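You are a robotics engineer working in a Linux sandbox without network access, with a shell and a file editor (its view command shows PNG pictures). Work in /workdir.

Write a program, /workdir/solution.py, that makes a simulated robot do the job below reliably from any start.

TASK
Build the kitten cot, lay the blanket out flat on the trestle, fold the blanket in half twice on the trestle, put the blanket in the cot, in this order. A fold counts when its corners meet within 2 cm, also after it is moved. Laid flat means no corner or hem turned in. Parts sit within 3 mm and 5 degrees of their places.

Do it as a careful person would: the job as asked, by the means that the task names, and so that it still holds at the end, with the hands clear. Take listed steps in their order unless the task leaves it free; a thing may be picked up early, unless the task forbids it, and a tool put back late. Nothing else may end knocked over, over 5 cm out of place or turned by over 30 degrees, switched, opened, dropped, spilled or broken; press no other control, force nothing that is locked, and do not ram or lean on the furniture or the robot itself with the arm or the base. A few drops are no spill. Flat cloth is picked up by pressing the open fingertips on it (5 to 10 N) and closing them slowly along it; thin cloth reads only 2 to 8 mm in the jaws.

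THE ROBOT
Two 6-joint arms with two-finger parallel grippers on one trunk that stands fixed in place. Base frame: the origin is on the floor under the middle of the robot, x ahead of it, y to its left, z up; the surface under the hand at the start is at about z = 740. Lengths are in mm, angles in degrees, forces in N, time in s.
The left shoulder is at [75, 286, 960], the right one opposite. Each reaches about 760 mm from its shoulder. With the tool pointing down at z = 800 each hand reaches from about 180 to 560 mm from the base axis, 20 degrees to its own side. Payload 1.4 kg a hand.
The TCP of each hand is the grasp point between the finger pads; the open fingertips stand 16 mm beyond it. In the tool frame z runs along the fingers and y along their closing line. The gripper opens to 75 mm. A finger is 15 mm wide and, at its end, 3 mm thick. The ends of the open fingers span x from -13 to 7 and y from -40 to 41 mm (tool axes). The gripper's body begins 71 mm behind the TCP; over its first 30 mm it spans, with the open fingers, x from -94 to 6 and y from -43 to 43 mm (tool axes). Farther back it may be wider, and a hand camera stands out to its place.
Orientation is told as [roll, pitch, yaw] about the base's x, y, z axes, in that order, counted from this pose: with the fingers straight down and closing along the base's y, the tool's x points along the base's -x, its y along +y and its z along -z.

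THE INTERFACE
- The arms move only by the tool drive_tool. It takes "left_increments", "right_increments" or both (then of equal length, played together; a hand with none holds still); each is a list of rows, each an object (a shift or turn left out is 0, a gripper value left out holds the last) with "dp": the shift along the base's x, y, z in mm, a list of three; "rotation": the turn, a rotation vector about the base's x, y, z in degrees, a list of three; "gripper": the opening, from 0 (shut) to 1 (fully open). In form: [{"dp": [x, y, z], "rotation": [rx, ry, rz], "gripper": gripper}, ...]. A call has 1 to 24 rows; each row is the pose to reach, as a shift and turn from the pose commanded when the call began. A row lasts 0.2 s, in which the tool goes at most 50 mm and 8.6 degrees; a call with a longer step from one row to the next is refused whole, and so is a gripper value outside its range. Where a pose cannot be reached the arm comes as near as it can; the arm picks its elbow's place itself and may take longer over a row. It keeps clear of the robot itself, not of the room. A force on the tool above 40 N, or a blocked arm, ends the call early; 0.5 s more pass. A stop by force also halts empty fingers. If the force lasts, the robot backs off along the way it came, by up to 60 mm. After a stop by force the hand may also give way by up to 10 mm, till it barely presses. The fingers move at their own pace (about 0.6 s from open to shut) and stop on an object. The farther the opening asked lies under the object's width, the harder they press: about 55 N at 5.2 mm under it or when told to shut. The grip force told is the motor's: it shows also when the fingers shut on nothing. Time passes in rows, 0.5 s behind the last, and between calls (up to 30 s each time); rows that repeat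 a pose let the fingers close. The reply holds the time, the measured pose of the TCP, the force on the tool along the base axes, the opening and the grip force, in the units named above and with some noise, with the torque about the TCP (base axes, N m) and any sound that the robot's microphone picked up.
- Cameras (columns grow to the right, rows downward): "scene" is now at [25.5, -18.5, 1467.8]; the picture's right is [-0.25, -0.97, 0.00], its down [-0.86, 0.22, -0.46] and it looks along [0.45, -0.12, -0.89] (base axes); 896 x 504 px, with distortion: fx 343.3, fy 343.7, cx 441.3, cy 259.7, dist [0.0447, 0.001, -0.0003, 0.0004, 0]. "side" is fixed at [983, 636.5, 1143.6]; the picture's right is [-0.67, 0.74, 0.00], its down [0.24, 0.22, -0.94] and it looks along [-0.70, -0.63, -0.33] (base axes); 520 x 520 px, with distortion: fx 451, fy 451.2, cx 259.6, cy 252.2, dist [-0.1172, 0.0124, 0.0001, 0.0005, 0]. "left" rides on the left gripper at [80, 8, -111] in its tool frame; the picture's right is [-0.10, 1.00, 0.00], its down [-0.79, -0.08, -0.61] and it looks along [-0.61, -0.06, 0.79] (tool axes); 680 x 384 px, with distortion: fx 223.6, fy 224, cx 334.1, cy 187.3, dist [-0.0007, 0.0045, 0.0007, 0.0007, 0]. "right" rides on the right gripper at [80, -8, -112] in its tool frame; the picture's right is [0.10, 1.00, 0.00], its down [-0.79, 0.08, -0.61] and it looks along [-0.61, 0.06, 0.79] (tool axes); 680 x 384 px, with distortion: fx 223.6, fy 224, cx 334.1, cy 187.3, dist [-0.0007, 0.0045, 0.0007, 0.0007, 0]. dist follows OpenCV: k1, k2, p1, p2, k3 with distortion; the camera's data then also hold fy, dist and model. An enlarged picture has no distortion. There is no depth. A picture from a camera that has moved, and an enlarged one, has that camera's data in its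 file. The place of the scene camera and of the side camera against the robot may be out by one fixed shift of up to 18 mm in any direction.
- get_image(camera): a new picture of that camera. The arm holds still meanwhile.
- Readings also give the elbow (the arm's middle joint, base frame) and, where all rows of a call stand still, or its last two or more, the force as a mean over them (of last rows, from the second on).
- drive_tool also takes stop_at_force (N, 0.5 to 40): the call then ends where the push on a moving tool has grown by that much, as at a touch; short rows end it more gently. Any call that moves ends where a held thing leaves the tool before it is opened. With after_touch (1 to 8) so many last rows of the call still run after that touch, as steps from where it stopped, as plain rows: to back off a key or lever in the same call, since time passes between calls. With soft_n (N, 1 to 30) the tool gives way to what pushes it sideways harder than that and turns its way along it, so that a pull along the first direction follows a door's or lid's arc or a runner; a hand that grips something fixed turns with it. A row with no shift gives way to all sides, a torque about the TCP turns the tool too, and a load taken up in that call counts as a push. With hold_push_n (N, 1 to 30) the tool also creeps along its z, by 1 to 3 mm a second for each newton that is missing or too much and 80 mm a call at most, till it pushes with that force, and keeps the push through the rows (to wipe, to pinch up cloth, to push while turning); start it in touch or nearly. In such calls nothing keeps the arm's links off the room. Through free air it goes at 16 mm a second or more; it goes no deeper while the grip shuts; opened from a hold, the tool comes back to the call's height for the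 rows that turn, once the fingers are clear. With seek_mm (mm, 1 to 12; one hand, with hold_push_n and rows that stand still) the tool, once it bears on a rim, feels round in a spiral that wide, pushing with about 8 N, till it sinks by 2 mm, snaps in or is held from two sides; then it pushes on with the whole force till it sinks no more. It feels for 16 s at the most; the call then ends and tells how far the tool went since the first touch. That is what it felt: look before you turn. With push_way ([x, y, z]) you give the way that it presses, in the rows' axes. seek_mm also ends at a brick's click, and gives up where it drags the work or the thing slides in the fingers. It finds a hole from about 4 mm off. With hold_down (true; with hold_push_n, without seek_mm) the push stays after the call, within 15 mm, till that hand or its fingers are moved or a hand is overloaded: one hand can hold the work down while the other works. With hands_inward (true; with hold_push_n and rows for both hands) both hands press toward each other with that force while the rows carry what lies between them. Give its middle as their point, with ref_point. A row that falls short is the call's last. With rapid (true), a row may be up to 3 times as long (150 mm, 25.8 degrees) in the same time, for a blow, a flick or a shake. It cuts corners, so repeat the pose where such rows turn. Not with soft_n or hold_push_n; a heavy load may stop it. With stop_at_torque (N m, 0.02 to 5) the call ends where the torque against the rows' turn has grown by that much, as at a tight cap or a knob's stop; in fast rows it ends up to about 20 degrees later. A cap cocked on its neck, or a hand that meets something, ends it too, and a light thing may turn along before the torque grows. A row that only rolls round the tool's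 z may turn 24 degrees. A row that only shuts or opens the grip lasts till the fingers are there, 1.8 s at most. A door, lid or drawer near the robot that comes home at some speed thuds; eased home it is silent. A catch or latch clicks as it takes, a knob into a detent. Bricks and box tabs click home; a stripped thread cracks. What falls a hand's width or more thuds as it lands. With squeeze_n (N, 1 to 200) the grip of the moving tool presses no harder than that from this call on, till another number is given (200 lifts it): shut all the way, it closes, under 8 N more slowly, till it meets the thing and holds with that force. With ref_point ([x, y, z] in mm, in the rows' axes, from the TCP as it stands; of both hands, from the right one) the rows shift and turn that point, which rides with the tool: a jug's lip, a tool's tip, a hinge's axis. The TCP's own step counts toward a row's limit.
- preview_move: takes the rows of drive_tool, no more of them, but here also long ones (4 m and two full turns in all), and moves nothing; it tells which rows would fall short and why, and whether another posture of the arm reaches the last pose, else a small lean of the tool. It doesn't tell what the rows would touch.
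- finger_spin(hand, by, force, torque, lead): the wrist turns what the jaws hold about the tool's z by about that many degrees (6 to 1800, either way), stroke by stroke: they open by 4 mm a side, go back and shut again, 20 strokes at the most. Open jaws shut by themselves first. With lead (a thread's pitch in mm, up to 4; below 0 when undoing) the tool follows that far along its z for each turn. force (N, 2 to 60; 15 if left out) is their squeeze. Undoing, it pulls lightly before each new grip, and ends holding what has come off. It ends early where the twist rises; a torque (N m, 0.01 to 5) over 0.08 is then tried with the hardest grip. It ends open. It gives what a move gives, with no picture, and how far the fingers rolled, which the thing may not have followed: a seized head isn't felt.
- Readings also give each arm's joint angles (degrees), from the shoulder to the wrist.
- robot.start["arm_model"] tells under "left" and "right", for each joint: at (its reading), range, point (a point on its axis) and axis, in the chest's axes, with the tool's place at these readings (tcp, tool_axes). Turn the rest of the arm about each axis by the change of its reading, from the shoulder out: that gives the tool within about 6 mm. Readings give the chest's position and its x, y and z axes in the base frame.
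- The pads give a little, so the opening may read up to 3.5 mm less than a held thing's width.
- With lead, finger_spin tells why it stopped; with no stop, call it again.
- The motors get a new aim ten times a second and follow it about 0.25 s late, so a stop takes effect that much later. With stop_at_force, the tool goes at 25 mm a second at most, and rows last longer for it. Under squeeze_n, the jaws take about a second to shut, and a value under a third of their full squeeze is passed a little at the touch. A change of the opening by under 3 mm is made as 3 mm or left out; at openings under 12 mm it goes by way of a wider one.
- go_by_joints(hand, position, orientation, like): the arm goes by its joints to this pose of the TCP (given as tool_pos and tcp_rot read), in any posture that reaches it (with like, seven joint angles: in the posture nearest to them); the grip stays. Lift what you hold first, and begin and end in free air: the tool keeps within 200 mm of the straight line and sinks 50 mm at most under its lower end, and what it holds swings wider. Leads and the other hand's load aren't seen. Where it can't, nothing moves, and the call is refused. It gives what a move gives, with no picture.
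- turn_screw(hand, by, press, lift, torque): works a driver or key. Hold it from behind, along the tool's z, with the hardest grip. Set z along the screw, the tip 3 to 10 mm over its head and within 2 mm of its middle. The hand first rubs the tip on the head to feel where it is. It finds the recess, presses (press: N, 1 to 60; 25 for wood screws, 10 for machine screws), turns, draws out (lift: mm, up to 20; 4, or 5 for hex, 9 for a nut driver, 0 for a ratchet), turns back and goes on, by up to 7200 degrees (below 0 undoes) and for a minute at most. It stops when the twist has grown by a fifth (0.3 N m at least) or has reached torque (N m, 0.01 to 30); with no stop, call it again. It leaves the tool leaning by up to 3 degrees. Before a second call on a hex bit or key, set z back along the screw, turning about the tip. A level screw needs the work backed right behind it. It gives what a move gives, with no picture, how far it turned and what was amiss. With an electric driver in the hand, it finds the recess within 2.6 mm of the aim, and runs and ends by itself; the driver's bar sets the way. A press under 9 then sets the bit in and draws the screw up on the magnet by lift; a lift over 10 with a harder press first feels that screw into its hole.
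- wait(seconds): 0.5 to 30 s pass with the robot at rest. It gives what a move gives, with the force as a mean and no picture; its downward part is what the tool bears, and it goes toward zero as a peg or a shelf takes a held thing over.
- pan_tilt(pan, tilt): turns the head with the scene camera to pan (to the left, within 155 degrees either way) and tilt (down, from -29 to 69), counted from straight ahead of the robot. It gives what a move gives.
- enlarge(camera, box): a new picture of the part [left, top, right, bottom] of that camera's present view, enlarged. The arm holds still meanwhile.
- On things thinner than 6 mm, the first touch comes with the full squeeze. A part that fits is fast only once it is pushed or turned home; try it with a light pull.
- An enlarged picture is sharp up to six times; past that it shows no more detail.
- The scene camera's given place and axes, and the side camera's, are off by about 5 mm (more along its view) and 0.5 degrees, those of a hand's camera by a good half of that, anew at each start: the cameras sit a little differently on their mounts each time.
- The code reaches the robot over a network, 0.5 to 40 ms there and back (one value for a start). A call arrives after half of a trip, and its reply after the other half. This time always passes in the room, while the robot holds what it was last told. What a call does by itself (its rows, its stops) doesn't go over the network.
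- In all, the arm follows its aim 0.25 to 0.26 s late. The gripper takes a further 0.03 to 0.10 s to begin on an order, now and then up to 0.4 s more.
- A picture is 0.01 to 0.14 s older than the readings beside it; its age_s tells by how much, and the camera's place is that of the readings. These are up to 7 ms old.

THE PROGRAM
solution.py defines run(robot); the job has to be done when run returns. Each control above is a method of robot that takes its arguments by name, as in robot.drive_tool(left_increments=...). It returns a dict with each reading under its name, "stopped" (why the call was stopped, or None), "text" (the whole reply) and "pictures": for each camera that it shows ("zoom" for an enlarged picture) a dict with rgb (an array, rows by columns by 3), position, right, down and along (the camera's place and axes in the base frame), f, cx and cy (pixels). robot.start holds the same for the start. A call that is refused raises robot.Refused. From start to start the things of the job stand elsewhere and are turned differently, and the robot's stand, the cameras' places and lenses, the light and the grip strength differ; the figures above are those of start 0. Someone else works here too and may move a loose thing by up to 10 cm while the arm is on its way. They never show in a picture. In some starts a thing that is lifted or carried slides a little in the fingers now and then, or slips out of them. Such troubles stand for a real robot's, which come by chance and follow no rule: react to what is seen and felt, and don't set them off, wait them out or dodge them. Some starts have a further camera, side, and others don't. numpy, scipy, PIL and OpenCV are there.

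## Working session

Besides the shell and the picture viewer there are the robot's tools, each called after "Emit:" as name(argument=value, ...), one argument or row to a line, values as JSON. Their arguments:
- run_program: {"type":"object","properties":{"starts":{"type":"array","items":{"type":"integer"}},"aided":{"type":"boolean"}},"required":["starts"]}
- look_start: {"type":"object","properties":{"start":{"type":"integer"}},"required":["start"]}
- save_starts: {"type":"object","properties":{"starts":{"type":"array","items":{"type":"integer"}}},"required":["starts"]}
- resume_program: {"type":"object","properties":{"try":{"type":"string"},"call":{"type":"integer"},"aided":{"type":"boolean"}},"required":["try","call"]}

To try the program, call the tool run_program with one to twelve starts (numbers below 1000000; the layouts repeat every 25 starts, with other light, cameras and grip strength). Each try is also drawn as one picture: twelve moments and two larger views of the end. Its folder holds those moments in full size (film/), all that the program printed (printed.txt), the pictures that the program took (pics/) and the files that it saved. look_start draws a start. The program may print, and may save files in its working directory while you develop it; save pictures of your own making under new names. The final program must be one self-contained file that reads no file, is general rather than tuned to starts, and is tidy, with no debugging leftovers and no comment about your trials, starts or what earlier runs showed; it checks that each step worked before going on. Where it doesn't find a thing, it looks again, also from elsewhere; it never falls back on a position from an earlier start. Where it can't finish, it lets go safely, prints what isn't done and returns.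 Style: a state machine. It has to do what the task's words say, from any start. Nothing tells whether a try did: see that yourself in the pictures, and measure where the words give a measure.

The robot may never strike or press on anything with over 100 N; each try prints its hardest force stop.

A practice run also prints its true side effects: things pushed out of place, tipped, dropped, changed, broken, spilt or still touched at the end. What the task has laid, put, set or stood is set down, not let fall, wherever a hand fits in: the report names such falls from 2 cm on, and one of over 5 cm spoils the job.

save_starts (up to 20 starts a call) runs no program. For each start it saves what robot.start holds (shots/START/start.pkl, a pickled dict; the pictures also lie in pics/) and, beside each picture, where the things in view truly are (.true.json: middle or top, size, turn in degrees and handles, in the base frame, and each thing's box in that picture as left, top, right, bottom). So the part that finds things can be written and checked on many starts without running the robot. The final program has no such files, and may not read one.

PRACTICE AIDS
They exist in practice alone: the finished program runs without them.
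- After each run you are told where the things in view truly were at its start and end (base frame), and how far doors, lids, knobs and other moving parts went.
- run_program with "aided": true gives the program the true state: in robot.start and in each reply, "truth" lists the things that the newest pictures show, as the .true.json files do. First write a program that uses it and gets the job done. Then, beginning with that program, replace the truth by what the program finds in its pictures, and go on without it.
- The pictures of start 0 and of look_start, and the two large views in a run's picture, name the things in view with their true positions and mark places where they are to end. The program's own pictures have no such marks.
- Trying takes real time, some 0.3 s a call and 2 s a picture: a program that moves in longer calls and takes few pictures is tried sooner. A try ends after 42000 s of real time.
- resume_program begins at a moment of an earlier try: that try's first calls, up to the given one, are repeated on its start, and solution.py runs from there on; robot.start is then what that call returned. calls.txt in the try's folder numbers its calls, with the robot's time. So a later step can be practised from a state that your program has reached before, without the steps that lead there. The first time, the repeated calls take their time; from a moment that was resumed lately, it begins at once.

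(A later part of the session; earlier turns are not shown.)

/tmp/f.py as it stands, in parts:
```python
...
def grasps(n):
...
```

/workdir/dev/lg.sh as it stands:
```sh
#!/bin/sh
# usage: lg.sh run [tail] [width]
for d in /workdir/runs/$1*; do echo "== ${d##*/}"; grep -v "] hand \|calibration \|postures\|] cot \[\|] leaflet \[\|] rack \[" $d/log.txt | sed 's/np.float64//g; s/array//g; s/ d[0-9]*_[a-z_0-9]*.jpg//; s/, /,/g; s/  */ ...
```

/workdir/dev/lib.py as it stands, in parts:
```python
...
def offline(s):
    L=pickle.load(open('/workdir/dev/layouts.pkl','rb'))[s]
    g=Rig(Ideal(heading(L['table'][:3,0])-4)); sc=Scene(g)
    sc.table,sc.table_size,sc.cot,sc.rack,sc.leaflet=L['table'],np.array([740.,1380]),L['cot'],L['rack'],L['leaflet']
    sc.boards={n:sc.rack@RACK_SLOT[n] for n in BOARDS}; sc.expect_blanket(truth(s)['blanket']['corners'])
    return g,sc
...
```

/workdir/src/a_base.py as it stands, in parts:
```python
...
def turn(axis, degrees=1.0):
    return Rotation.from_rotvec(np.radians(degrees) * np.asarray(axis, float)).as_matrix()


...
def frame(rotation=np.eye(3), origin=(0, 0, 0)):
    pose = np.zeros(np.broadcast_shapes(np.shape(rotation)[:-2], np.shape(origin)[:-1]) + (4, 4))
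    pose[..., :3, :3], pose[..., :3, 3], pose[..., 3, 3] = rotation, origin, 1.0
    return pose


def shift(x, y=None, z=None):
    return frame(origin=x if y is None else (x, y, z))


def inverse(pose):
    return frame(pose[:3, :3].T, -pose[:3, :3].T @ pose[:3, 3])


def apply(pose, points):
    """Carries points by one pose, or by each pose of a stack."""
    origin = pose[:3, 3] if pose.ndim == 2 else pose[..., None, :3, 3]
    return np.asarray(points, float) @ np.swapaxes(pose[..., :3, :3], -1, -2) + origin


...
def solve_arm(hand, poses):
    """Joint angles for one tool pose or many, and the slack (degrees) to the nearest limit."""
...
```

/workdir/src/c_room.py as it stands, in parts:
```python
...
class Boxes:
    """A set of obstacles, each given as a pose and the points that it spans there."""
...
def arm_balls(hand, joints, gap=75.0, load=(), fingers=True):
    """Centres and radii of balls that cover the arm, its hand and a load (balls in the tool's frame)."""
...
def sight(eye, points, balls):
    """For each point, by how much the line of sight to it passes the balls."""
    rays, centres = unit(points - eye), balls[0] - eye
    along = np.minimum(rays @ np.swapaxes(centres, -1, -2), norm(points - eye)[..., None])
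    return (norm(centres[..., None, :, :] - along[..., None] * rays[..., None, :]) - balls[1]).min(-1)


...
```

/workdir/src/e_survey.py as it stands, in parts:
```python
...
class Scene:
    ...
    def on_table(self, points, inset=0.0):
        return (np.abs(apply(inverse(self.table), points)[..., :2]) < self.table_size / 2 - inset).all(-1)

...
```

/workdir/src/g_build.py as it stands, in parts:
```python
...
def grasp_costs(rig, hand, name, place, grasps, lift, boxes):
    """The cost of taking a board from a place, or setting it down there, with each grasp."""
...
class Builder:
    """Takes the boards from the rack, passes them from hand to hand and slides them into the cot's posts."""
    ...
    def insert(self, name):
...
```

Emit:
run_program(
  starts=[0,2,3,5,6,7,12,13,18,19,21,24],
  aided=true,
)

```text
start 0: the program ran to its end; ended at 225 s after 127 calls; force stops 0; side effects: none; picture: runs/014_start0/film.png
truly, at the start (base frame, mm): headboard middle [354.0, 291.0, 820.0], turned 15.0 degrees; footboard middle [367.0, 243.0, 781.0], turned 15.0 degrees; blanket middle [349.0, -56.0, 763.0], its own corners [[323.0, 18.0, 747.0], [434.0, 46.0, 752.0], [327.0, -59.0, 794.0], [191.0, -143.0, 743.0]], 22% lying open; trestle top [530.0, 0.0, 740.0], turned -90.0 degrees; cot top [385.0, -420.0, 768.0], turned -90.0 degrees; board rack middle [361.0, 267.0, 753.0], turned 15.0 degrees; kitten cot middle [385.0, -420.0, 782.0], turned -90.0 degrees
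truly, at the end (base frame, mm): headboard middle [575.0, -445.0, 843.0], turned -87.0 degrees; footboard middle [231.0, -464.0, 803.0], turned -87.0 degrees; blanket middle [349.0, -56.0, 763.0], its own corners [[323.0, 18.0, 747.0], [434.0, 46.0, 752.0], [327.0, -59.0, 794.0], [191.0, -143.0, 743.0]], 22% lying open; trestle top [530.0, 0.0, 740.0], turned -90.0 degrees; cot top [403.0, -455.0, 768.0], turned -87.0 degrees

start 2: the program ran to its end; ended at 232 s after 148 calls; force stops 0; side effects: kb foot is still touched; picture: runs/014_start2/film.png
truly, at the start (base frame, mm): headboard middle [417.0, 280.0, 820.0], turned 17.0 degrees; footboard middle [431.0, 232.0, 781.0], turned 17.0 degrees; blanket middle [506.0, -104.0, 765.0], its own corners [[486.0, -22.0, 744.0], [596.0, -6.0, 753.0], [450.0, -110.0, 793.0], [344.0, -177.0, 743.0]], 21% lying open; trestle top [630.0, -100.0, 740.0], turned -90.0 degrees; cot top [485.0, -520.0, 768.0], turned -90.0 degrees; board rack middle [424.0, 256.0, 753.0], turned 17.0 degrees
truly, at the end (base frame, mm): headboard middle [632.0, -528.0, 843.0], turned -76.0 degrees; footboard middle [297.0, -616.0, 863.0], turned -78.0 degrees; blanket middle [506.0, -104.0, 765.0], its own corners [[486.0, -22.0, 744.0], [596.0, -6.0, 753.0], [450.0, -110.0, 793.0], [344.0, -177.0, 743.0]], 21% lying open; trestle top [630.0, -100.0, 740.0], turned -90.0 degrees; cot top [464.0, -568.0, 768.0], turned -76.0 degrees; kitten cot middle [464.0, -568.0, 782.0], turned -76.0 degrees

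start 3: the program ran to its end; ended at 211 s after 127 calls; force stops 0; side effects: none; picture: runs/014_start3/film.png
truly, at the start (base frame, mm): headboard middle [54.0, 610.0, 820.0], turned 55.0 degrees; footboard middle [95.0, 582.0, 781.0], turned 55.0 degrees; blanket middle [456.0, 299.0, 764.0], its own corners [[376.0, 302.0, 744.0], [440.0, 431.0, 755.0], [455.0, 276.0, 803.0], [408.0, 129.0, 743.0]], 23% lying open; trestle top [481.0, 410.0, 740.0], turned -45.0 degrees; cot top [675.0, 11.0, 768.0], turned -45.0 degrees; board rack middle [75.0, 596.0, 753.0], turned 55.0 degrees
truly, at the end (base frame, mm): headboard middle [799.0, 132.0, 843.0], turned -45.0 degrees; footboard middle [555.0, -111.0, 803.0], turned -45.0 degrees; blanket middle [456.0, 299.0, 764.0], its own corners [[376.0, 302.0, 744.0], [440.0, 431.0, 755.0], [455.0, 276.0, 803.0], [408.0, 129.0, 743.0]], 23% lying open; trestle top [481.0, 410.0, 740.0], turned -45.0 degrees; cot top [677.0, 11.0, 768.0], turned -45.0 degrees; board rack middle [79.0, 593.0, 753.0], turned 56.0 degrees

start 5: the program ran to its end; ended at 172 s after 111 calls; force stops 0; side effects: kb head is still touched; picture: runs/014_start5/film.png
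truly, at the start (base frame, mm): headboard middle [437.0, 333.0, 820.0], turned 25.0 degrees; footboard middle [459.0, 287.0, 781.0], turned 25.0 degrees; blanket middle [459.0, 56.0, 764.0], its own corners [[414.0, 122.0, 743.0], [558.0, 147.0, 755.0], [442.0, 23.0, 809.0], [294.0, -7.0, 743.0]], 24% lying open; trestle top [580.0, 50.0, 740.0], turned -90.0 degrees; cot top [435.0, -370.0, 768.0], turned -90.0 degrees; board rack middle [448.0, 310.0, 753.0], turned 25.0 degrees; kitten cot middle [435.0, -370.0, 782.0], turned -90.0 degrees
truly, at the end (base frame, mm): headboard middle [584.0, -372.0, 918.0], turned -72.0 degrees; footboard middle [458.0, 284.0, 781.0], turned 25.0 degrees; blanket middle [459.0, 56.0, 764.0], its own corners [[414.0, 122.0, 743.0], [558.0, 147.0, 755.0], [442.0, 23.0, 809.0], [294.0, -7.0, 743.0]], 24% lying open; trestle top [580.0, 50.0, 740.0], turned -90.0 degrees; cot top [422.0, -424.0, 768.0], turned -73.0 degrees; kitten cot middle [422.0, -424.0, 782.0], turned -73.0 degrees

start 6: the program ran to its end; ended at 95 s after 55 calls; force stops 0; side effects: none; picture: runs/014_start6/film.png
truly, at the start (base frame, mm): headboard middle [177.0, 576.0, 820.0], turned 63.0 degrees; footboard middle [221.0, 554.0, 781.0], turned 63.0 degrees; blanket middle [398.0, 297.0, 765.0], its own corners [[327.0, 335.0, 743.0], [440.0, 432.0, 743.0], [369.0, 291.0, 801.0], [271.0, 157.0, 743.0]], 22% lying open; trestle top [516.0, 375.0, 740.0], turned -45.0 degrees; cot top [711.0, -25.0, 768.0], turned -45.0 degrees; board rack middle [199.0, 565.0, 753.0], turned 63.0 degrees
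truly, at the end (base frame, mm): headboard middle [177.0, 576.0, 820.0], turned 63.0 degrees; footboard middle [221.0, 554.0, 781.0], turned 63.0 degrees; blanket middle [398.0, 297.0, 765.0], its own corners [[327.0, 335.0, 743.0], [440.0, 432.0, 743.0], [369.0, 291.0, 801.0], [271.0, 157.0, 743.0]], 22% lying open; trestle top [516.0, 375.0, 740.0], turned -45.0 degrees; cot top [675.0, -16.0, 768.0], turned -47.0 degrees; board rack middle [199.0, 565.0, 753.0], turned 63.0 degrees; kitten cot middle [675.0, -16.0, 782.0], turned -47.0 degrees

start 7: the program ran to its end; ended at 182 s after 121 calls; force stops 0; side effects: kb head is still touched; picture: runs/014_start7/film.png
truly, at the start (base frame, mm): headboard middle [397.0, 224.0, 820.0], turned -14.0 degrees; footboard middle [384.0, 175.0, 781.0], turned -14.0 degrees; blanket middle [460.0, -151.0, 763.0], its own corners [[419.0, -65.0, 760.0], [515.0, -27.0, 756.0], [447.0, -177.0, 804.0], [308.0, -254.0, 743.0]], 24% lying open; trestle top [580.0, -150.0, 740.0], turned -90.0 degrees; cot top [435.0, -570.0, 768.0], turned -90.0 degrees; board rack middle [391.0, 199.0, 753.0], turned -14.0 degrees; kitten cot middle [435.0, -570.0, 782.0], turned -90.0 degrees
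truly, at the end (base frame, mm): headboard middle [586.0, -550.0, 916.0], turned -83.0 degrees; footboard middle [384.0, 175.0, 781.0], turned -14.0 degrees; blanket middle [460.0, -151.0, 763.0], its own corners [[419.0, -65.0, 760.0], [515.0, -27.0, 756.0], [447.0, -177.0, 804.0], [308.0, -254.0, 743.0]], 24% lying open; trestle top [580.0, -150.0, 740.0], turned -90.0 degrees; cot top [414.0, -568.0, 768.0], turned -83.0 degrees; kitten cot middle [414.0, -568.0, 782.0], turned -83.0 degrees

start 12: the program ran to its end; ended at 196 s after 127 calls; force stops 0; side effects: none; picture: runs/014_start12/film.png
truly, at the start (base frame, mm): headboard middle [432.0, 232.0, 820.0], turned 12.0 degrees; footboard middle [443.0, 183.0, 781.0], turned 12.0 degrees; blanket middle [467.0, -175.0, 764.0], its own corners [[423.0, -102.0, 755.0], [554.0, -69.0, 751.0], [430.0, -196.0, 776.0], [301.0, -252.0, 743.0]], 22% lying open; trestle top [630.0, -100.0, 740.0], turned -90.0 degrees; cot top [485.0, -520.0, 768.0], turned -90.0 degrees; board rack middle [437.0, 207.0, 753.0], turned 12.0 degrees; kitten cot middle [485.0, -520.0, 782.0], turned -90.0 degrees
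truly, at the end (base frame, mm): headboard middle [637.0, -527.0, 843.0], turned -74.0 degrees; footboard middle [307.0, -623.0, 803.0], turned -74.0 degrees; blanket middle [467.0, -175.0, 764.0], its own corners [[423.0, -102.0, 755.0], [554.0, -69.0, 751.0], [430.0, -196.0, 776.0], [301.0, -252.0, 743.0]], 22% lying open; trestle top [630.0, -100.0, 740.0], turned -90.0 degrees; cot top [471.0, -575.0, 768.0], turned -74.0 degrees

start 13: the program ran to its end; ended at 166 s after 113 calls; force stops 0; side effects: kb head is still touched; picture: runs/014_start13/film.png
truly, at the start (base frame, mm): headboard middle [379.0, 435.0, 820.0], turned 20.0 degrees; footboard middle [396.0, 388.0, 781.0], turned 20.0 degrees; blanket middle [426.0, 14.0, 764.0], its own corners [[366.0, 67.0, 743.0], [500.0, 126.0, 754.0], [414.0, -8.0, 799.0], [269.0, -83.0, 743.0]], 23% lying open; trestle top [580.0, 50.0, 740.0], turned -90.0 degrees; cot top [435.0, -370.0, 768.0], turned -90.0 degrees; board rack middle [387.0, 411.0, 753.0], turned 20.0 degrees; kitten cot middle [435.0, -370.0, 782.0], turned -90.0 degrees
truly, at the end (base frame, mm): headboard middle [584.0, -376.0, 926.0], turned -74.0 degrees; footboard middle [396.0, 388.0, 781.0], turned 20.0 degrees; blanket middle [426.0, 14.0, 764.0], its own corners [[366.0, 67.0, 743.0], [500.0, 126.0, 754.0], [414.0, -8.0, 799.0], [269.0, -83.0, 743.0]], 23% lying open; trestle top [580.0, 50.0, 740.0], turned -90.0 degrees; cot top [424.0, -427.0, 768.0], turned -74.0 degrees; kitten cot middle [424.0, -427.0, 782.0], turned -74.0 degrees; cot leaflet middle [755.0, 17.0, 873.0], turned -80.0 degrees

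start 18: the program ran to its end; ended at 181 s after 125 calls; force stops 0; side effects: kb head is still touched; picture: runs/014_start18/film.png
truly, at the start (base frame, mm): headboard middle [534.0, 410.0, 820.0], turned -5.0 degrees; footboard middle [529.0, 360.0, 781.0], turned -5.0 degrees; blanket middle [435.0, -99.0, 764.0], its own corners [[366.0, -48.0, 747.0], [493.0, 24.0, 754.0], [411.0, -156.0, 803.0], [278.0, -197.0, 743.0]], 23% lying open; trestle top [580.0, -50.0, 740.0], turned -90.0 degrees; cot top [435.0, -470.0, 768.0], turned -90.0 degrees; board rack middle [532.0, 385.0, 753.0], turned -5.0 degrees; kitten cot middle [435.0, -470.0, 782.0], turned -90.0 degrees
truly, at the end (base frame, mm): headboard middle [594.0, -490.0, 871.0], turned -84.0 degrees; footboard middle [529.0, 360.0, 781.0], turned -5.0 degrees; blanket middle [435.0, -99.0, 764.0], its own corners [[366.0, -48.0, 747.0], [493.0, 24.0, 754.0], [411.0, -156.0, 803.0], [278.0, -197.0, 743.0]], 23% lying open; trestle top [580.0, -50.0, 740.0], turned -90.0 degrees; cot top [411.0, -494.0, 768.0], turned -88.0 degrees; kitten cot middle [411.0, -494.0, 782.0], turned -88.0 degrees; cot leaflet middle [726.0, -60.0, 873.0], turned -82.0 degrees

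start 19: the program ran to its end; ended at 173 s after 119 calls; force stops 0; side effects: kb head is still touched; kb frame does not stay where it was left; picture: runs/014_start19/film.png
truly, at the start (base frame, mm): headboard middle [404.0, 193.0, 820.0], turned -30.0 degrees; footboard middle [379.0, 150.0, 781.0], turned -30.0 degrees; blanket middle [399.0, -301.0, 765.0], its own corners [[341.0, -238.0, 743.0], [469.0, -193.0, 751.0], [357.0, -332.0, 790.0], [229.0, -377.0, 746.0]], 21% lying open; trestle top [580.0, -250.0, 740.0], turned -90.0 degrees; cot top [435.0, -670.0, 768.0], turned -90.0 degrees; board rack middle [392.0, 171.0, 753.0], turned -30.0 degrees
truly, at the end (base frame, mm): headboard middle [585.0, -653.0, 903.0], turned -80.0 degrees; footboard middle [379.0, 150.0, 781.0], turned -30.0 degrees; blanket middle [399.0, -301.0, 765.0], its own corners [[341.0, -238.0, 743.0], [469.0, -193.0, 751.0], [357.0, -332.0, 790.0], [229.0, -377.0, 746.0]], 21% lying open; trestle top [580.0, -250.0, 740.0], turned -90.0 degrees; cot top [418.0, -677.0, 807.0], turned -80.0 degrees; kitten cot middle [417.0, -677.0, 822.0], turned -80.0 degrees

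start 21: the program ran to its end; ended at 208 s after 134 calls; force stops 1, the hardest at 52 N; side effects: kb foot is still touched; picture: runs/014_start21/film.png
truly, at the start (base frame, mm): headboard middle [464.0, 150.0, 820.0], turned -9.0 degrees; footboard middle [457.0, 101.0, 781.0], turned -9.0 degrees; blanket middle [431.0, -139.0, 764.0], its own corners [[373.0, -85.0, 743.0], [509.0, -31.0, 755.0], [413.0, -155.0, 803.0], [275.0, -238.0, 743.0]], 22% lying open; trestle top [580.0, -150.0, 740.0], turned -90.0 degrees; cot top [435.0, -570.0, 768.0], turned -90.0 degrees; board rack middle [460.0, 125.0, 753.0], turned -9.0 degrees; kitten cot middle [435.0, -570.0, 782.0], turned -90.0 degrees
truly, at the end (base frame, mm): headboard middle [600.0, -564.0, 843.0], turned -80.0 degrees; footboard middle [256.0, -617.0, 833.0], turned -79.0 degrees; blanket middle [431.0, -139.0, 764.0], its own corners [[373.0, -85.0, 743.0], [509.0, -31.0, 755.0], [413.0, -155.0, 803.0], [275.0, -238.0, 743.0]], 22% lying open; trestle top [580.0, -150.0, 740.0], turned -90.0 degrees; cot top [430.0, -593.0, 768.0], turned -80.0 degrees; kitten cot middle [430.0, -593.0, 782.0], turned -80.0 degrees

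start 24: the program ran to its end; ended at 185 s after 118 calls; force stops 0; side effects: kb head is still touched; picture: runs/014_start24/film.png
truly, at the start (base frame, mm): headboard middle [373.0, 252.0, 820.0], turned -11.0 degrees; footboard middle [363.0, 203.0, 781.0], turned -11.0 degrees; blanket middle [362.0, -143.0, 764.0], its own corners [[302.0, -91.0, 744.0], [434.0, -32.0, 754.0], [351.0, -159.0, 811.0], [207.0, -238.0, 743.0]], 22% lying open; trestle top [530.0, -100.0, 740.0], turned -90.0 degrees; cot top [385.0, -520.0, 768.0], turned -90.0 degrees; board rack middle [368.0, 227.0, 753.0], turned -11.0 degrees; kitten cot middle [385.0, -520.0, 782.0], turned -90.0 degrees
truly, at the end (base frame, mm): headboard middle [557.0, -529.0, 911.0], turned -87.0 degrees; footboard middle [363.0, 203.0, 781.0], turned -11.0 degrees; blanket middle [362.0, -143.0, 764.0], its own corners [[302.0, -91.0, 744.0], [434.0, -32.0, 754.0], [351.0, -159.0, 811.0], [207.0, -238.0, 743.0]], 22% lying open; trestle top [530.0, -100.0, 740.0], turned -90.0 degrees; cot top [378.0, -528.0, 768.0], turned -88.0 degrees; kitten cot middle [378.0, -528.0, 782.0], turned -88.0 degrees
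```

```bash
cd /workdir; sh dev/lg.sh 014 200 150 | grep "==\|entered\|searched\|down\|seat\|EXC\|#"
```

```text
== 014_start0
[76 t=136.8 r=194] entered [ 1.2 0.8 46.4 1.1 0.6 48. ] TRUE [-2.2 -1. 50.5] 1.00 1 
[78 t=142.2 r=205] searched [ 1.6 -0.1 40.9 1.6 0.4 45. ] TRUE [-0.2 -0.9 45.5] 0.00 1 
[80 t=144.4 r=209] down [ 1.9 -0.1 -2.6 1.8 0.7 1.6] TRUE [ 0.9 -0. 2.5] 0.00 1 
[85 t=151.6 r=219] seat 0.61 0.34 TRUE [-0.1 0.1 0.5] 0.00 0 
[118 t=211.7 r=315] entered [ 1.9 1.2 39.8 1.9 0.2 42.3] TRUE [-0. -0.2 39. ] 0.00 1 
[120 t=213.8 r=320] down [ 4.2 0.7 -2.4 4.1 -0.3 3.4] TRUE [ 0. 0.8 -0. ] 0.00 0 
[125 t=220.7 r=331] seat 5.11 0.80 TRUE [-0. -0.2 -0. ] 0.00 0 
== 014_start12
[79 t=132.6 r=196] entered [ 1.4 1.1 46.3 1.4 -0.4 48.5] TRUE [ 1. -1.7 50.5] 0.00 1 
[81 t=138.0 r=207] searched [ 1. 0.8 44.7 1. -2.4 48.3] TRUE [-0.3 -2.4 48.5] 0.00 2 
[90 t=144.2 r=220] entered [-0.7 0.3 52.5 -0.8 0.6 55.8] TRUE [-5.1 -1. 55.5] 0.00 2 
[92 t=149.6 r=231] searched [-3.1 -1.5 40.3 -3.2 -1.3 42.3] TRUE [ 3. -1.4 40.5] 0.00 2 
[94 t=151.7 r=236] down [ 0.5 -1.8 0.5 0.5 -2.6 3.9] TRUE [ 0.3 -0.4 2.5] 0.00 1 
[99 t=158.6 r=245] seat 0.49 0.28 TRUE [-0.7 -0.2 0.5] 0.00 0 
[116 t=181.5 r=282] entered [ 3. 2. 42. 2.9 2.8 46.5] TRUE [ 0.4 -0.8 45. ] 0.00 1 
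[118 t=186.9 r=293] searched [ 0.3 2.1 38.1 0.3 1.6 41.1] TRUE [-0.6 -0.5 41. ] 0.00 1 
[120 t=189.1 r=298] down [ 1.9 1.7 -2.1 1.9 1.3 -0.7] TRUE [0.7 0.2 1. ] 0.00 1 
[125 t=193.1 r=305] seat 4.07 0.91 TRUE [0.9 1.1 0. ] 0.00 0 
== 014_start13
[75 t=125.5 r=180] entered [-1. 2.7 47. -1. 2.2 46.5] TRUE [-4.9 -4.1 56.5] 0.00 2 
[77 t=130.9 r=189] searched [ 3.1 3.1 46.4 3.1 2.7 52. ] TRUE [-1.8 -4. 59.5] 0.00 3 
[85 t=136.3 r=201] entered [-4.1 -0.6 47.9 -4.1 0.2 46.9] TRUE [-8.6 -6.2 57.5] 0.00 2 
[87 t=141.7 r=209] searched [-4.7 3.8 47.3 -4.7 5.5 50.3] TRUE [-13.6 -1.7 59.5] 1.00 3 
[99 t=150.2 r=224] entered [ 3.9 4. 45.1 3.9 4.2 44.6] TRUE [ 0. -1.4 52.5] 0.00 2 
[101 t=152.4 r=228] down [ 4.9 4.8 14.3 4.9 5. 19.2] TRUE [ 1. -1.7 24.5] 0.00 2 
[110 t=159.2 r=241] entered [-0.2 2.6 48.5 -0.2 3.7 48.8] TRUE [-4.9 -4.1 58.5] 0.00 2 
[112 t=164.5 r=250] searched [ 3.4 1.8 46.3 3.3 2.1 53.7] TRUE [-3.7 -3.5 59.5] 0.00 3 
EXC Trouble('the headboard does not go into the posts') [('run',6),('build',326),('insert',301)]
== 014_start18
[82 t=134.6 r=200] entered [ 3.3 2.7 63.3 3.1 3.9 73.5] TRUE [-8.6 4.9 54.5] 2.00 5 
[84 t=139.9 r=211] searched [22.8 8.6 58.1 21.3 1.4 85. ] TRUE [ 6.8 7.3 46.5] 3.00 9 
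[96 t=148.3 r=232] entered [-2.4 1.1 60.5 -2.5 3.3 67.5] TRUE [-1.3 7.1 34.5] 1.00 12 
[98 t=153.7 r=243] searched [ 6.9 5.2 58.4 6.4 4.5 75.3] TRUE [-1.3 7.8 34.5] 3.00 13 
[108 t=160.5 r=259] entered [ 7.7 3.7 59.3 7.5 4.6 67.8] TRUE [-2.6 8.4 29.5] 3.00 14 
[110 t=165.9 r=271] searched [23. 11.7 54.6 22.6 4.9 68.6] TRUE [11.7 12.6 24.5] 3.00 16 
[122 t=174.4 r=289] entered [ 2.2 1.9 58.7 2.1 3.5 64.2] TRUE [ 2.6 11.1 19.5] 3.00 19 
[124 t=179.7 r=301] searched [10.5 1.9 55. 10.2 0.2 65.5] TRUE [ 9.7 12.7 15.5] 3.00 20 
EXC Trouble('the headboard does not go into the posts') [('run',6),('build',326),('insert',301)]
== 014_start19
[81 t=129.9 r=179] entered [ 1.5 1.7 47. 1.5 1.6 48.1] TRUE [-5.2 -1.1 54.5] 1.00 4 
[83 t=135.2 r=189] searched [-1. 3. 45.8 -1. 3.8 47.3] TRUE [-13.3 -1.7 52.5] 2.00 5 
[91 t=141.2 r=202] entered [-1.6 0. 50. -1.6 -2.6 52.9] TRUE [-8.7 -6.2 55.5] 1.00 1 
[93 t=146.6 r=213] searched [-2.3 2.8 48.3 -2.4 1. 51.5] TRUE [-5.5 -3.1 52.5] 1.00 3 
[102 t=152.7 r=229] entered [ 6.6 6.3 51.7 6.5 1.2 55.8] TRUE [ 3.7 -2.2 57.5] 1.00 2 
[104 t=158.1 r=242] searched [ 2.8 0.2 39.7 2.8 -0.8 38.3] TRUE [ 4.1 1.1 41.5] 0.00 4 
[106 t=160.2 r=248] down [4. 5.1 6.3 3.9 0.5 9.9] TRUE [ 2.9 -0.7 11.5] 0.00 2 
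[116 t=168.4 r=267] entered [ 0.6 0.3 41.8 0.6 0.4 41.7] TRUE [ 3.1 -5.4 44.5] 0.00 5 
[118 t=170.5 r=273] down [ 1.8 -4.4 7.2 1.8 -2.8 11.2] TRUE [ 2.1 1.3 13.5] 0.00 3 
EXC Trouble('the headboard does not go into the posts') [('run',6),('build',326),('insert',301)]
== 014_start2
[82 t=137.2 r=202] entered [ 0.7 1.9 47.2 0.7 1.2 48.8] TRUE [-0.3 -2.4 51.5] 0.00 1 
[84 t=142.7 r=216] searched [-2.1 1.8 42.7 -2.1 1.1 45.6] TRUE [-0.3 -2.4 47.5] 0.00 1 
[86 t=144.9 r=221] down [ 0.7 0.7 -2.5 0.7 -0.6 0. ] TRUE [ 0. -1.4 2.5] 0.00 1 
[94 t=167.3 r=242] seat 1.04 0.54 TRUE [ 0.3 -0.4 0.5] 0.00 0 
[113 t=192.3 r=287] entered [13.9 6.6 48.5 13.5 4.1 62.1] TRUE [11.8 -0.9 53. ] -2.00 4 
[115 t=197.8 r=299] searched [ 6.5 3.1 41.4 6.3 1.3 49.3] TRUE [13.1 0.8 46. ] -1.00 6 
[123 t=203.9 r=314] entered [ 1.1 -2.4 43.7 1.1 -2.8 49.3] TRUE [ 4.5 -8.3 44. ] -3.00 7 
[125 t=209.3 r=326] searched [ 0.6 2. 43.1 0.5 0.4 48.7] TRUE [10.1 -2.6 44. ] -3.00 8 
[134 t=216.1 r=339] entered [ 2.9 0.9 39.5 2.9 1.4 40.5] TRUE [10.8 -3.8 37. ] -3.00 14 
[136 t=218.3 r=345] down [30.5 15.7 15.4 27.9 7.8 51.8] TRUE [33.3 3.9 32. ] -5.00 18 
[145 t=225.0 r=359] entered [ 3.6 4. 42.4 3.6 4.4 47.6] TRUE [10.5 -0.7 40. ] -2.00 11 
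[147 t=230.4 r=371] searched [ 3.5 4. 40.7 3.5 2.9 47.1] TRUE [12. 1. 39.] -2.00 12 
EXC Trouble('the footboard does not go into the posts') [('run',6),('build',326),('insert',301)]
== 014_start21
[69 t=123.6 r=185] entered [ 3.8 1. 46.6 3.8 0.5 49.2] TRUE [-2.1 -0.8 51.5] 0.00 2 
[71 t=129.0 r=198] searched [ 2.2 1.6 46. 2.2 -0.6 49.6] TRUE [-2.1 -0.8 52.5] 0.00 2 
[82 t=136.5 r=214] entered [-0.8 1.1 51.4 -0.8 -0.8 55. ] TRUE [-4.3 -2.6 56.5] 0.00 2 
[84 t=141.8 r=226] searched [-1.9 1.4 46.2 -2. -1.6 49.7] TRUE [-10.4 -3. 47.5] 0.00 5 
[96 t=150.8 r=245] entered [ 4.3 2.9 50.6 4.3 1.3 52.4] TRUE [ 2. -0.3 54.5] 0.00 2 
[98 t=156.2 r=261] searched [ 2.3 -0.5 39.4 2.3 -0.5 39.4] TRUE [ 0.9 -1.2 40.5] 0.00 1 
[100 t=158.3 r=266] down [ 0.7 1. -0.1 0.7 0.4 1.1] TRUE [ 1. -0.2 2.5] 0.00 1 
[106 t=171.6 r=283] seat 0.77 0.43 TRUE [ 1. -0.2 0.5] 0.00 0 
[121 t=192.5 r=316] entered [ 3.7 0.8 41.3 3.7 0.5 46.2] TRUE [-1.2 -1.8 41. ] 1.00 7 
[123 t=197.8 r=330] searched [-1.5 -0.8 37.3 -1.5 -0.4 37.5] TRUE [-12.3 -1.8 32. ] 0.00 12 
[125 t=200.0 r=335] down [36.8 9.8 15.4 33.9 11.9 55. ] TRUE [-2.9 0.3 28. ] 0.00 13 
[133 t=206.2 r=351] entered [-3.6 -3.4 40.7 -3.6 -2.2 41.8] TRUE [-7.4 -2.7 34. ] 3.00 12 
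 # 134 drive_tool 208.2 ['stops so far: 1,the hardest at 52 N','stopped in row 7 (right hand): the force on the tool passed its limit at 52 N (the rea
EXC Trouble('a move was stopped: stopped in row 7 (right hand): the force on the tool passed its limit at 52 N (the readings are from after the stop);
== 014_start24
[80 t=142.1 r=192] entered [ 8.1 1.9 54.5 7.9 -0.6 64.4] TRUE [ 0.1 4. 54.5] 2.00 1 
[82 t=147.5 r=202] searched [ 9.5 -1.1 48.5 9.2 -3.9 60.9] TRUE [ 6. 0.9 50.5] 1.00 3 
[92 t=154.3 r=216] entered [ 2.5 -0.1 58.5 2.2 -0.4 70.8] TRUE [ 4.2 5. 56.5] 0.00 1 
[94 t=159.7 r=227] searched [ 7.7 -2. 48.5 7.2 -5.4 65. ] TRUE [ 8.1 1.8 51.5] 0.00 3 
[104 t=166.4 r=243] entered [11.6 6. 50.6 11.2 3.6 63.1] TRUE [15.4 11.6 51.5] 0.00 3 
[106 t=171.7 r=253] searched [10.9 3.5 45.3 10.7 2.1 55.3] TRUE [15.3 9.6 47.5] 0.00 5 
[115 t=177.9 r=267] entered [ 3.4 3.9 60.5 3.3 5.6 69.1] TRUE [ 5.4 9.9 57.5] 1.00 1 
[117 t=183.3 r=278] searched [ 5.8 2.3 50. 5.6 1.5 60.3] TRUE [ 9.2 6.8 50.5] 1.00 3 
EXC Trouble('the headboard does not go into the posts') [('run',6),('build',326),('insert',301)]
== 014_start3
[83 t=138.8 r=200] entered [ 2.7 -0.1 49.3 2.6 -0.8 53.1] TRUE [ 1.4 -0.9 53.5] 0.00 2 
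[85 t=144.2 r=212] searched [-1.2 -2.4 41. -1.3 -1.1 41.8] TRUE [-0.7 -0.2 43.5] 0.00 1 
[87 t=146.3 r=217] down [ 1.4 -2. -1.4 1.4 -2.2 1. ] TRUE [ 0.7 -0.2 1.5] 0.00 1 
[93 t=155.0 r=229] seat 1.08 0.26 TRUE [ 0.7 -0.2 0.5] 0.00 0 
[117 t=197.5 r=299] entered [-0.4 1.3 38.6 -0.4 -0.2 39.3] TRUE [-0.7 0.2 37. ] 0.00 1 
[119 t=199.7 r=304] down [ 2.9 1.4 -1.5 2.8 -0.6 4.8] TRUE [ 0. -0.5 0. ] 0.00 0 
[124 t=204.3 r=311] seat 2.58 0.13 TRUE [ 0. -0.5 0. ] 0.00 0 
== 014_start5
[69 t=127.0 r=170] entered [ 2.6 2.1 49.1 2.6 3.2 53.1] TRUE [-3.1 -1.5 56.5] 1.00 1 
[71 t=132.3 r=180] searched [ 4.1 1.8 42.3 4. 1.7 50.4] TRUE [-2.2 -1.8 51.5] 1.00 2 
[83 t=140.5 r=196] entered [-3.4 0.7 50.5 -3.4 1.7 51.5] TRUE [-9.7 -2.8 56.5] 1.00 1 
[85 t=145.9 r=206] searched [ 0.2 0.5 40.8 0.1 -0.9 48.3] TRUE [-0.5 -2.5 48.5] 0.00 2 
[95 t=152.6 r=220] entered [ 5.7 4.8 50.2 5.7 4.5 52.6] TRUE [ 2. 2. 56.5] 0.00 1 
[97 t=157.9 r=231] searched [ 9.8 0.6 42.3 9.7 0.1 52. ] TRUE [ 5.9 -2.3 52.5] 0.00 2 
[108 t=165.5 r=243] entered [ 0.9 1.2 50.5 0.9 2.3 52.1] TRUE [-4. -0.3 57.5] 1.00 0 
[110 t=170.8 r=254] searched [ 5.7 0.9 41.6 5.6 0.9 51.3] TRUE [-3. -0.6 51.5] 1.00 1 
EXC Trouble('the headboard does not go into the posts') [('run',6),('build',326),('insert',301)]
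== 014_start6
EXC Trouble('the headboard is not where it was') [('run',6),('build',321),('fetch',232)]
== 014_start7
[81 t=135.9 r=202] entered [ 2.9 1.8 50.5 2.8 -0.3 53.3] TRUE [ 0.1 1.6 55.5] 1.00 1 
[83 t=141.4 r=214] searched [ 3.5 -1.8 45.2 3.5 -5. 50.7] TRUE [ 4.9 -0.6 52.5] 0.00 2 
[95 t=150.2 r=231] entered [-2.2 1.6 53. -2.2 1.5 56.6] TRUE [-5.9 1.6 58.5] 1.00 2 
[97 t=155.7 r=241] searched [-2.1 5.2 51.9 -2.2 2.6 59.7] TRUE [-8.7 3.9 57.5] 0.00 3 
[106 t=162.6 r=255] entered [ 5.3 4.8 54.9 5.3 4.3 56.7] TRUE [ 5.6 5.4 57.5] 1.00 2 
[108 t=168.0 r=267] searched [ 7.4 0.7 48.7 7.2 -6.2 56.7] TRUE [ 6.9 -0.8 54.5] -1.00 2 
[118 t=175.1 r=282] entered [-0.1 4.1 54.9 -0.1 4. 55.5] TRUE [-2.6 4.2 57.5] 1.00 2 
[120 t=180.5 r=295] searched [ 3. -1.9 50.2 2.9 -6.9 55.7] TRUE [ 4.7 -2.3 54.5] -1.00 2 
EXC Trouble('the headboard does not go into the posts') [('run',6),('build',326),('insert',301)]
```

```bash
cd /workdir && for s in 18 2 21 24 13 7; do echo == $s; sh dev/lg.sh "014_start$s/." 200 190 | awk '/fetch/{p=1} /entered/{if(p)print; p=0} p' | sed 's/^\[[0-9]* t=[0-9.]* r=[0-9]*\] //; s/board //g' | grep -v "^feet\|^took"; done
```

```text
== 18
== 2
== 21
== 24
== 13
== 7grep: /workdir/runs/014_start18/.*/log.txt: No such file or directory
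grep: /workdir/runs/014_start2/.*/log.txt: No such file or directory
grep: /workdir/runs/014_start21/.*/log.txt: No such file or directory
grep: /workdir/runs/014_start24/.*/log.txt: No such file or directory
grep: /workdir/runs/014_start13/.*/log.txt: No such file or directory
grep: /workdir/runs/014_start7/.*/log.txt: No such file or directory
```

```bash
cd /workdir && cat > dev/l1.sh <<'E'
#!/bin/sh
# usage: l1.sh run start [width]
grep -v "] hand \|calibration \|postures\|] cot \[\|] leaflet \[\|] rack \[" /workdir/runs/$1_start$2/log.txt | sed 's/np.float64//g; s/array//g; s/ d0*\([0-9]*\)_[a-z_0-9]*.jpg/ d\1/; s/, /,/g; s/  */ /g; s/\[ /[/g; s/ \]/]/g; s/^\[\([0-9]*\) t=\([0-9]*\)[0-9.]* r=[0-9]*\]/\1 \2s/' | cut -c1-${3:-200}
E
for s in 18 2 21 24 13 7; do echo == $s; sh dev/l1.sh 014 $s | awk '/fetch/{p=1} /entered/{p=0} p' | sed 's/board //g' | cut -d' ' -f3- | grep -v "^feet\|^took"; done
```

```text
== 18
fetch headleft 19.14 [-75. -0. 112.] [0. 0. -1.] 
head0.99 [-0.5 -0.3 0.9] [0.3 -0.1 0.1] ERR [1.8 1. 8.4] 0.08 d1
head1.00 [-1.1 -0.8 1.6] [0.4 0.1 0.3] ERR [2.7 1.5 8.7] 0.13 d2
meeting 16.10 [518.7 152.1 923.5] [0.8 0.4 0.3] [-0.5 0.5 0.7] [-105. -0. 67.] [0.9 0. -0.5] 
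head1.00 [0.4 1.6 -2.] [0.6 0.3 -0.3] ERR [2.8 0.6 7.9] -0.07 d3
head1.00 [0.3 0.4 -0.4] [0. -0.1 0.1] ERR [3.1 0.6 7.2] -0.65 d4
head0.68 [-10.9 -6.5 5.8] [-2.9 1.2 0.5] ERR [-4.2 -3.5 10.9] -0.74 d5
head0.98 [-3.3 -0.5 -1.6] [-0.1 1.4 0.] ERR [-3.9 -4.5 10.8] -0.40 d6
== 2
fetch headleft 3.45 [60. 0. 103.] [0. 0. -1.] 
head0.97 [-0.9 -0.1 0.7] [0.1 0.2 0.] ERR [2.6 3.9 0.5] -0.49 d1
head1.00 [-1.2 -1.6 2.1] [0.3 0. 0.2] ERR [3.8 2.3 2.2] -0.54 d2
meeting 2.03 [434.3 53.8 928.2] [0.8 0.6 -0.] [-0.5 0.7 0.5] [-75. -0. 103.] [1. 0. -0.3] 
head0.98 [-3.7 -1.7 -1.5] [0. 0.3 -0.9] ERR [3.6 3.5 1.9] 0.17 d3
head0.97 [-0.3 0.2 -0.1] [0. 0.1 -0.] ERR [3. 3.1 2.1] -0.12 d4
head0.94 [-0.2 0.2 -0.8] [0.2 -0.2 0.] ERR [2.8 1.5 -3.6] -0.93 d5
head0.95 [-0.8 0. 0.2] [0.1 -0.1 -0.1] ERR [1.7 1.4 -2.8] -0.89 d6
fetch footright 4.05 [-45. -0. 49.] [0.7 0. -0.7] 
foot1.00 [-0. -0.1 0.] [-0.3 0. -0.1] ERR [2.7 6.5 1.7] -0.77 d8
foot1.00 [-2.9 -0. 0.7] [-0.7 -0.6 -0.3] ERR [3.2 3.4 2.8] -0.02 d9
foot0.87 [-2.9 -1.5 3.5] [-3. 0.9 -0.1] ERR [0.9 2.9 6.8] -0.58 d10
foot1.00 [2.3 1.6 -1.] [2. -2.4 1.7] ERR [1.6 3.4 4.8] 0.91 d11
== 21
fetch headright 0.68 [-60. -0. 94.] [1. 0. -0.3] 
head0.98 [0.3 0. 0.1] [0.1 0.2 0.2] ERR [1.4 2. 2.8] 0.31 d1
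head0.93 [-8.5 -2.4 -15.9] [-0.1 0.5 -0.2] ERR [2.7 -2.6 7.2] -0.01 d2
head0.95 [-9.5 -0.8 -11.2] [0.1 6.2 -0.3] ERR [2.3 1.5 -2.7] -0.08 d3
head0.95 [1.6 -0.4 -0.9] [-0.1 0.1 -0.1] ERR [2.5 1.8 -3.6] -0.28 d4
fetch footright 1.85 [-45. -0. 40.] [0.6 0. -0.8] 
foot1.00 [-0.8 -2.7 0.2] [-0.6 -0.1 -0.2] ERR [1.6 1.9 3.8] -0.22 d10
foot1.00 [-0.1 -1. -1.4] [-1.2 -0.2 -0.8] ERR [1.3 3.2 3.] -0.65 d11
foot1.00 [0.1 0.4 1.4] [0.1 -0.1 0.] ERR [4.2 1.4 -0.3] -0.13 d12
foot1.00 [-0. -0.1 -0.3] [-0. 0. -0.] ERR [4. 2. -1.2] 0.07 d13
== 24
fetch headleft 4.01 [60. 0. 103.] [0. 0. -1.] 
head0.98 [-0.6 -0.6 1.] [0.1 0.2 0.1] ERR [1.5 -5.5 4.3] -0.03 d1
head0.99 [0.5 -2. 1.1] [0.2 0. 0.1] ERR [1.7 -6. 4.6] 0.83 d2
meeting 2.51 [426.6 178.9 1008.6] [0.7 0.6 0.3] [-0.6 0.4 0.7] [-75. -0. 85.] [0.9 0. -0.5] 
head0.99 [3.1 -0.5 -5.4] [0.1 -3. -0.3] ERR [2.1 -4.9 3.5] 0.22 d3
head0.99 [-0.2 -0.2 -0.3] [-0.1 -0. 0.1] ERR [2.7 -4.2 3.5] 0.47 d4
head0.90 [-16.1 2.1 -7.2] [1.3 4.2 -0.5] ERR [-4.1 -8.1 7.2] -1.17 d5
head0.87 [-0.3 -0. 1.2] [0. 0.2 0.3] ERR [0.2 -6.6 6.8] -1.59 d6
== 13
fetch headleft 3.80 [60. 0. 103.] [0. 0. -1.] 
head0.96 [-0.9 -0.1 0.4] [0.1 0.2 0.1] ERR [1. -6. 0.7] 0.71 d1
head0.98 [-1.3 -1.4 1.7] [0.1 0.1 0.2] ERR [1.9 -6. 2.6] 0.81 d2
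meeting 2.35 [428.5 167.4 940.7] [0.7 0.7 0.1] [-0.6 0.6 0.6] [-75. -0. 76.] [0.9 0. -0.5] 
head0.98 [1.1 -0.1 -0.8] [0.2 -0.2 -0.4] ERR [2. -3.8 0.1] 0.56 d3
head0.97 [-0.6 -0.2 -1.3] [-0. 0.2 -0.2] ERR [2.2 -2.7 -0.5] -0.03 d4
head0.93 [-0.7 -1.9 -7.5] [-0.7 0.1 -0.3] ERR [5.2 5.4 -10.1] -0.32 d5
head0.95 [-1.3 0. 0.1] [0.1 -0.2 0.1] ERR [4.6 5.4 -9.3] -0.06 d6
== 7
fetch headleft 3.53 [60. 0. 103.] [0. 0. -1.] 
head0.98 [-0.9 -0.5 1.1] [0.1 0.2 0.2] ERR [1.2 -4.6 4.8] -0.09 d1
head0.99 [-1.9 -2.7 1.2] [0.1 0.4 -0.] ERR [2.1 -4.9 5.2] -0.07 d2
meeting 1.98 [458.1 118.3 976.3] [0.9 0.5 0.2] [-0.5 0.5 0.8] [-75. -0. 103.] [1. 0. -0.3] 
head0.99 [-0.1 1. 1.5] [0.1 -0. 0.] ERR [2.6 -4.1 4.9] 0.57 d3
head1.00 [-0.7 -0.2 -0.8] [0.1 0.1 -0.] ERR [2.2 -3.9 4.6] -0.23 d4
head0.93 [-12.8 1.1 -17.1] [1.2 6.6 -0.4] ERR [-0.3 -0.3 -1.8] 0.04 d5
head0.94 [-2.1 0.1 -0.1] [0.1 0.2 -0.] ERR [3.1 -1.7 -0.7] -1.05 d6
```

```bash
cd /workdir && cat > /tmp/u.py <<'E'
import sys; sys.path.insert(0,'/workdir/dev')
from lib import *
for s in (0,23,13,1,7,19,2,3,6):
  g,sc=offline(s); b=Builder(g,sc); n='headboard'; c0=sc.cot; G=b.grasps[n]; G=G[(np.abs(G[:,0,3])<=31)&(G[:,2,2]<-0.8)]
  print('layout',s,c0[:2,3],len(G))
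  for yaw in ((15,25,35,45,60) if s not in (3,6) else (-45,-30,-15,0,15,30,45,60)):
    row=[]
    for dx in (-120,-80,-40,0,40):
        P=c0@frame(turn(EZ,yaw),(dx,0,0)); x=apply(inverse(sc.table)@P,FEET)[:,0].min(); P=shift((-370+14-x+(36 if s in(0,23) else 0))*sc.table[:3,0])@P
        out=[]
        for h in HANDS:
            c=grasp_costs(g,h,n,P@SEATS[n],G,ENTRY+12,BODY+Boxes((P,p) for p in COT_BOXES)); f=c<c.min()+1.5
            if np.isfinite(c.min()):
                e=P@SEATS[n]@shift(ENTRY*EZ); v=(sight(g.view.eye,apply(e,FOOT_MARKS),arm_balls(h,solve_arm(h,e@G[f])[0],9))>8).sum(1).max(); out.append((c.min(),h[0],v))
        row.append((' ' if sc.on_table(apply(P,FEET),11).all() else '*')+('%4.1f%s v%d'%min(out) if out else '   -    '))
    print('%3d'%yaw,*row)
E
python3 /tmp/u.py
```

```text
layout 0 [ 385. -420.] 10
 15     -         -         -         -         -    
 25     -         -         -         -         -    
 35     -         -         -         -         -    
 45     -         -       4.2r v6   3.3r v5 * 3.2r v4
 60   2.5r v5   1.7r v4   0.9r v4   0.7r v4   0.7r v4
layout 23 [ 385. -570.] 10
 15     -         -         -         -         -    
 25     -         -         -         -         -    
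 35     -         -         -         -         -    
 45   3.1r v4   3.4r v4   4.3r v4     -     *   -    
 60   0.7r v4   0.9r v5   1.5r v5   2.5r v5   2.5r v6
layout 13 [ 435. -370.] 10
 15     -         -         -         -         -    
 25     -         -         -         -         -    
 35     -         -         -         -         -    
 45     -         -         -         -     *   -    
 60     -       3.0r v4   2.5r v4   2.5r v4   2.5r v4
layout 1 [ 435. -470.] 10
 15     -         -         -         -         -    
 25     -         -         -         -         -    
 35     -         -         -         -         -    
 45     -         -         -         -     *   -    
 60   2.5r v4   2.5r v4   2.4r v4   2.5r v4   2.5r v5
layout 7 [ 435. -570.] 10
 15     -         -         -         -         -    
 25     -         -         -         -         -    
 35     -         -         -         -         -    
 45     -         -         -         -     *   -    
 60   2.4r v4   2.5r v5   2.5r v4   2.5r v4   2.5r v5
layout 19 [ 435. -670.] 10
 15     -         -         -         -         -    
 25     -         -         -         -         -    
 35     -         -         -         -         -    
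 45     -         -         -         -     *   -    
 60   2.5r v4   2.5r v4   2.5r v6   3.8r v6     -    
layout 2 [ 485. -520.] 10
 15     -         -         -         -         -    
 25     -         -         -         -         -    
 35     -         -         -         -         -    
 45     -         -         -         -     *   -    
 60     -       4.8r v4   4.7r v4   5.3r v4     -    
layout 3 [675.  11.] 10
-45     -         -         -         -         -    
-30     -         -         -         -         -    
-15     -         -         -         -         -    
  0     -         -         -         -         -    
 15     -         -         -         -         -    
 30     -         -         -         -         -    
 45     -         -         -         -         -    
 60   2.5l v4     -         -         -         -    
layout 6 [711. -25.] 10
-45     -         -         -         -     *   -    
-30     -         -         -         -         -    
-15     -         -         -         -         -    
  0     -         -         -         -         -    
 15     -         -         -         -         -    
 30     -         -         -         -         -    
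 45     -         -         -         -     *   -    
 60     -         -         -         -         -    
```

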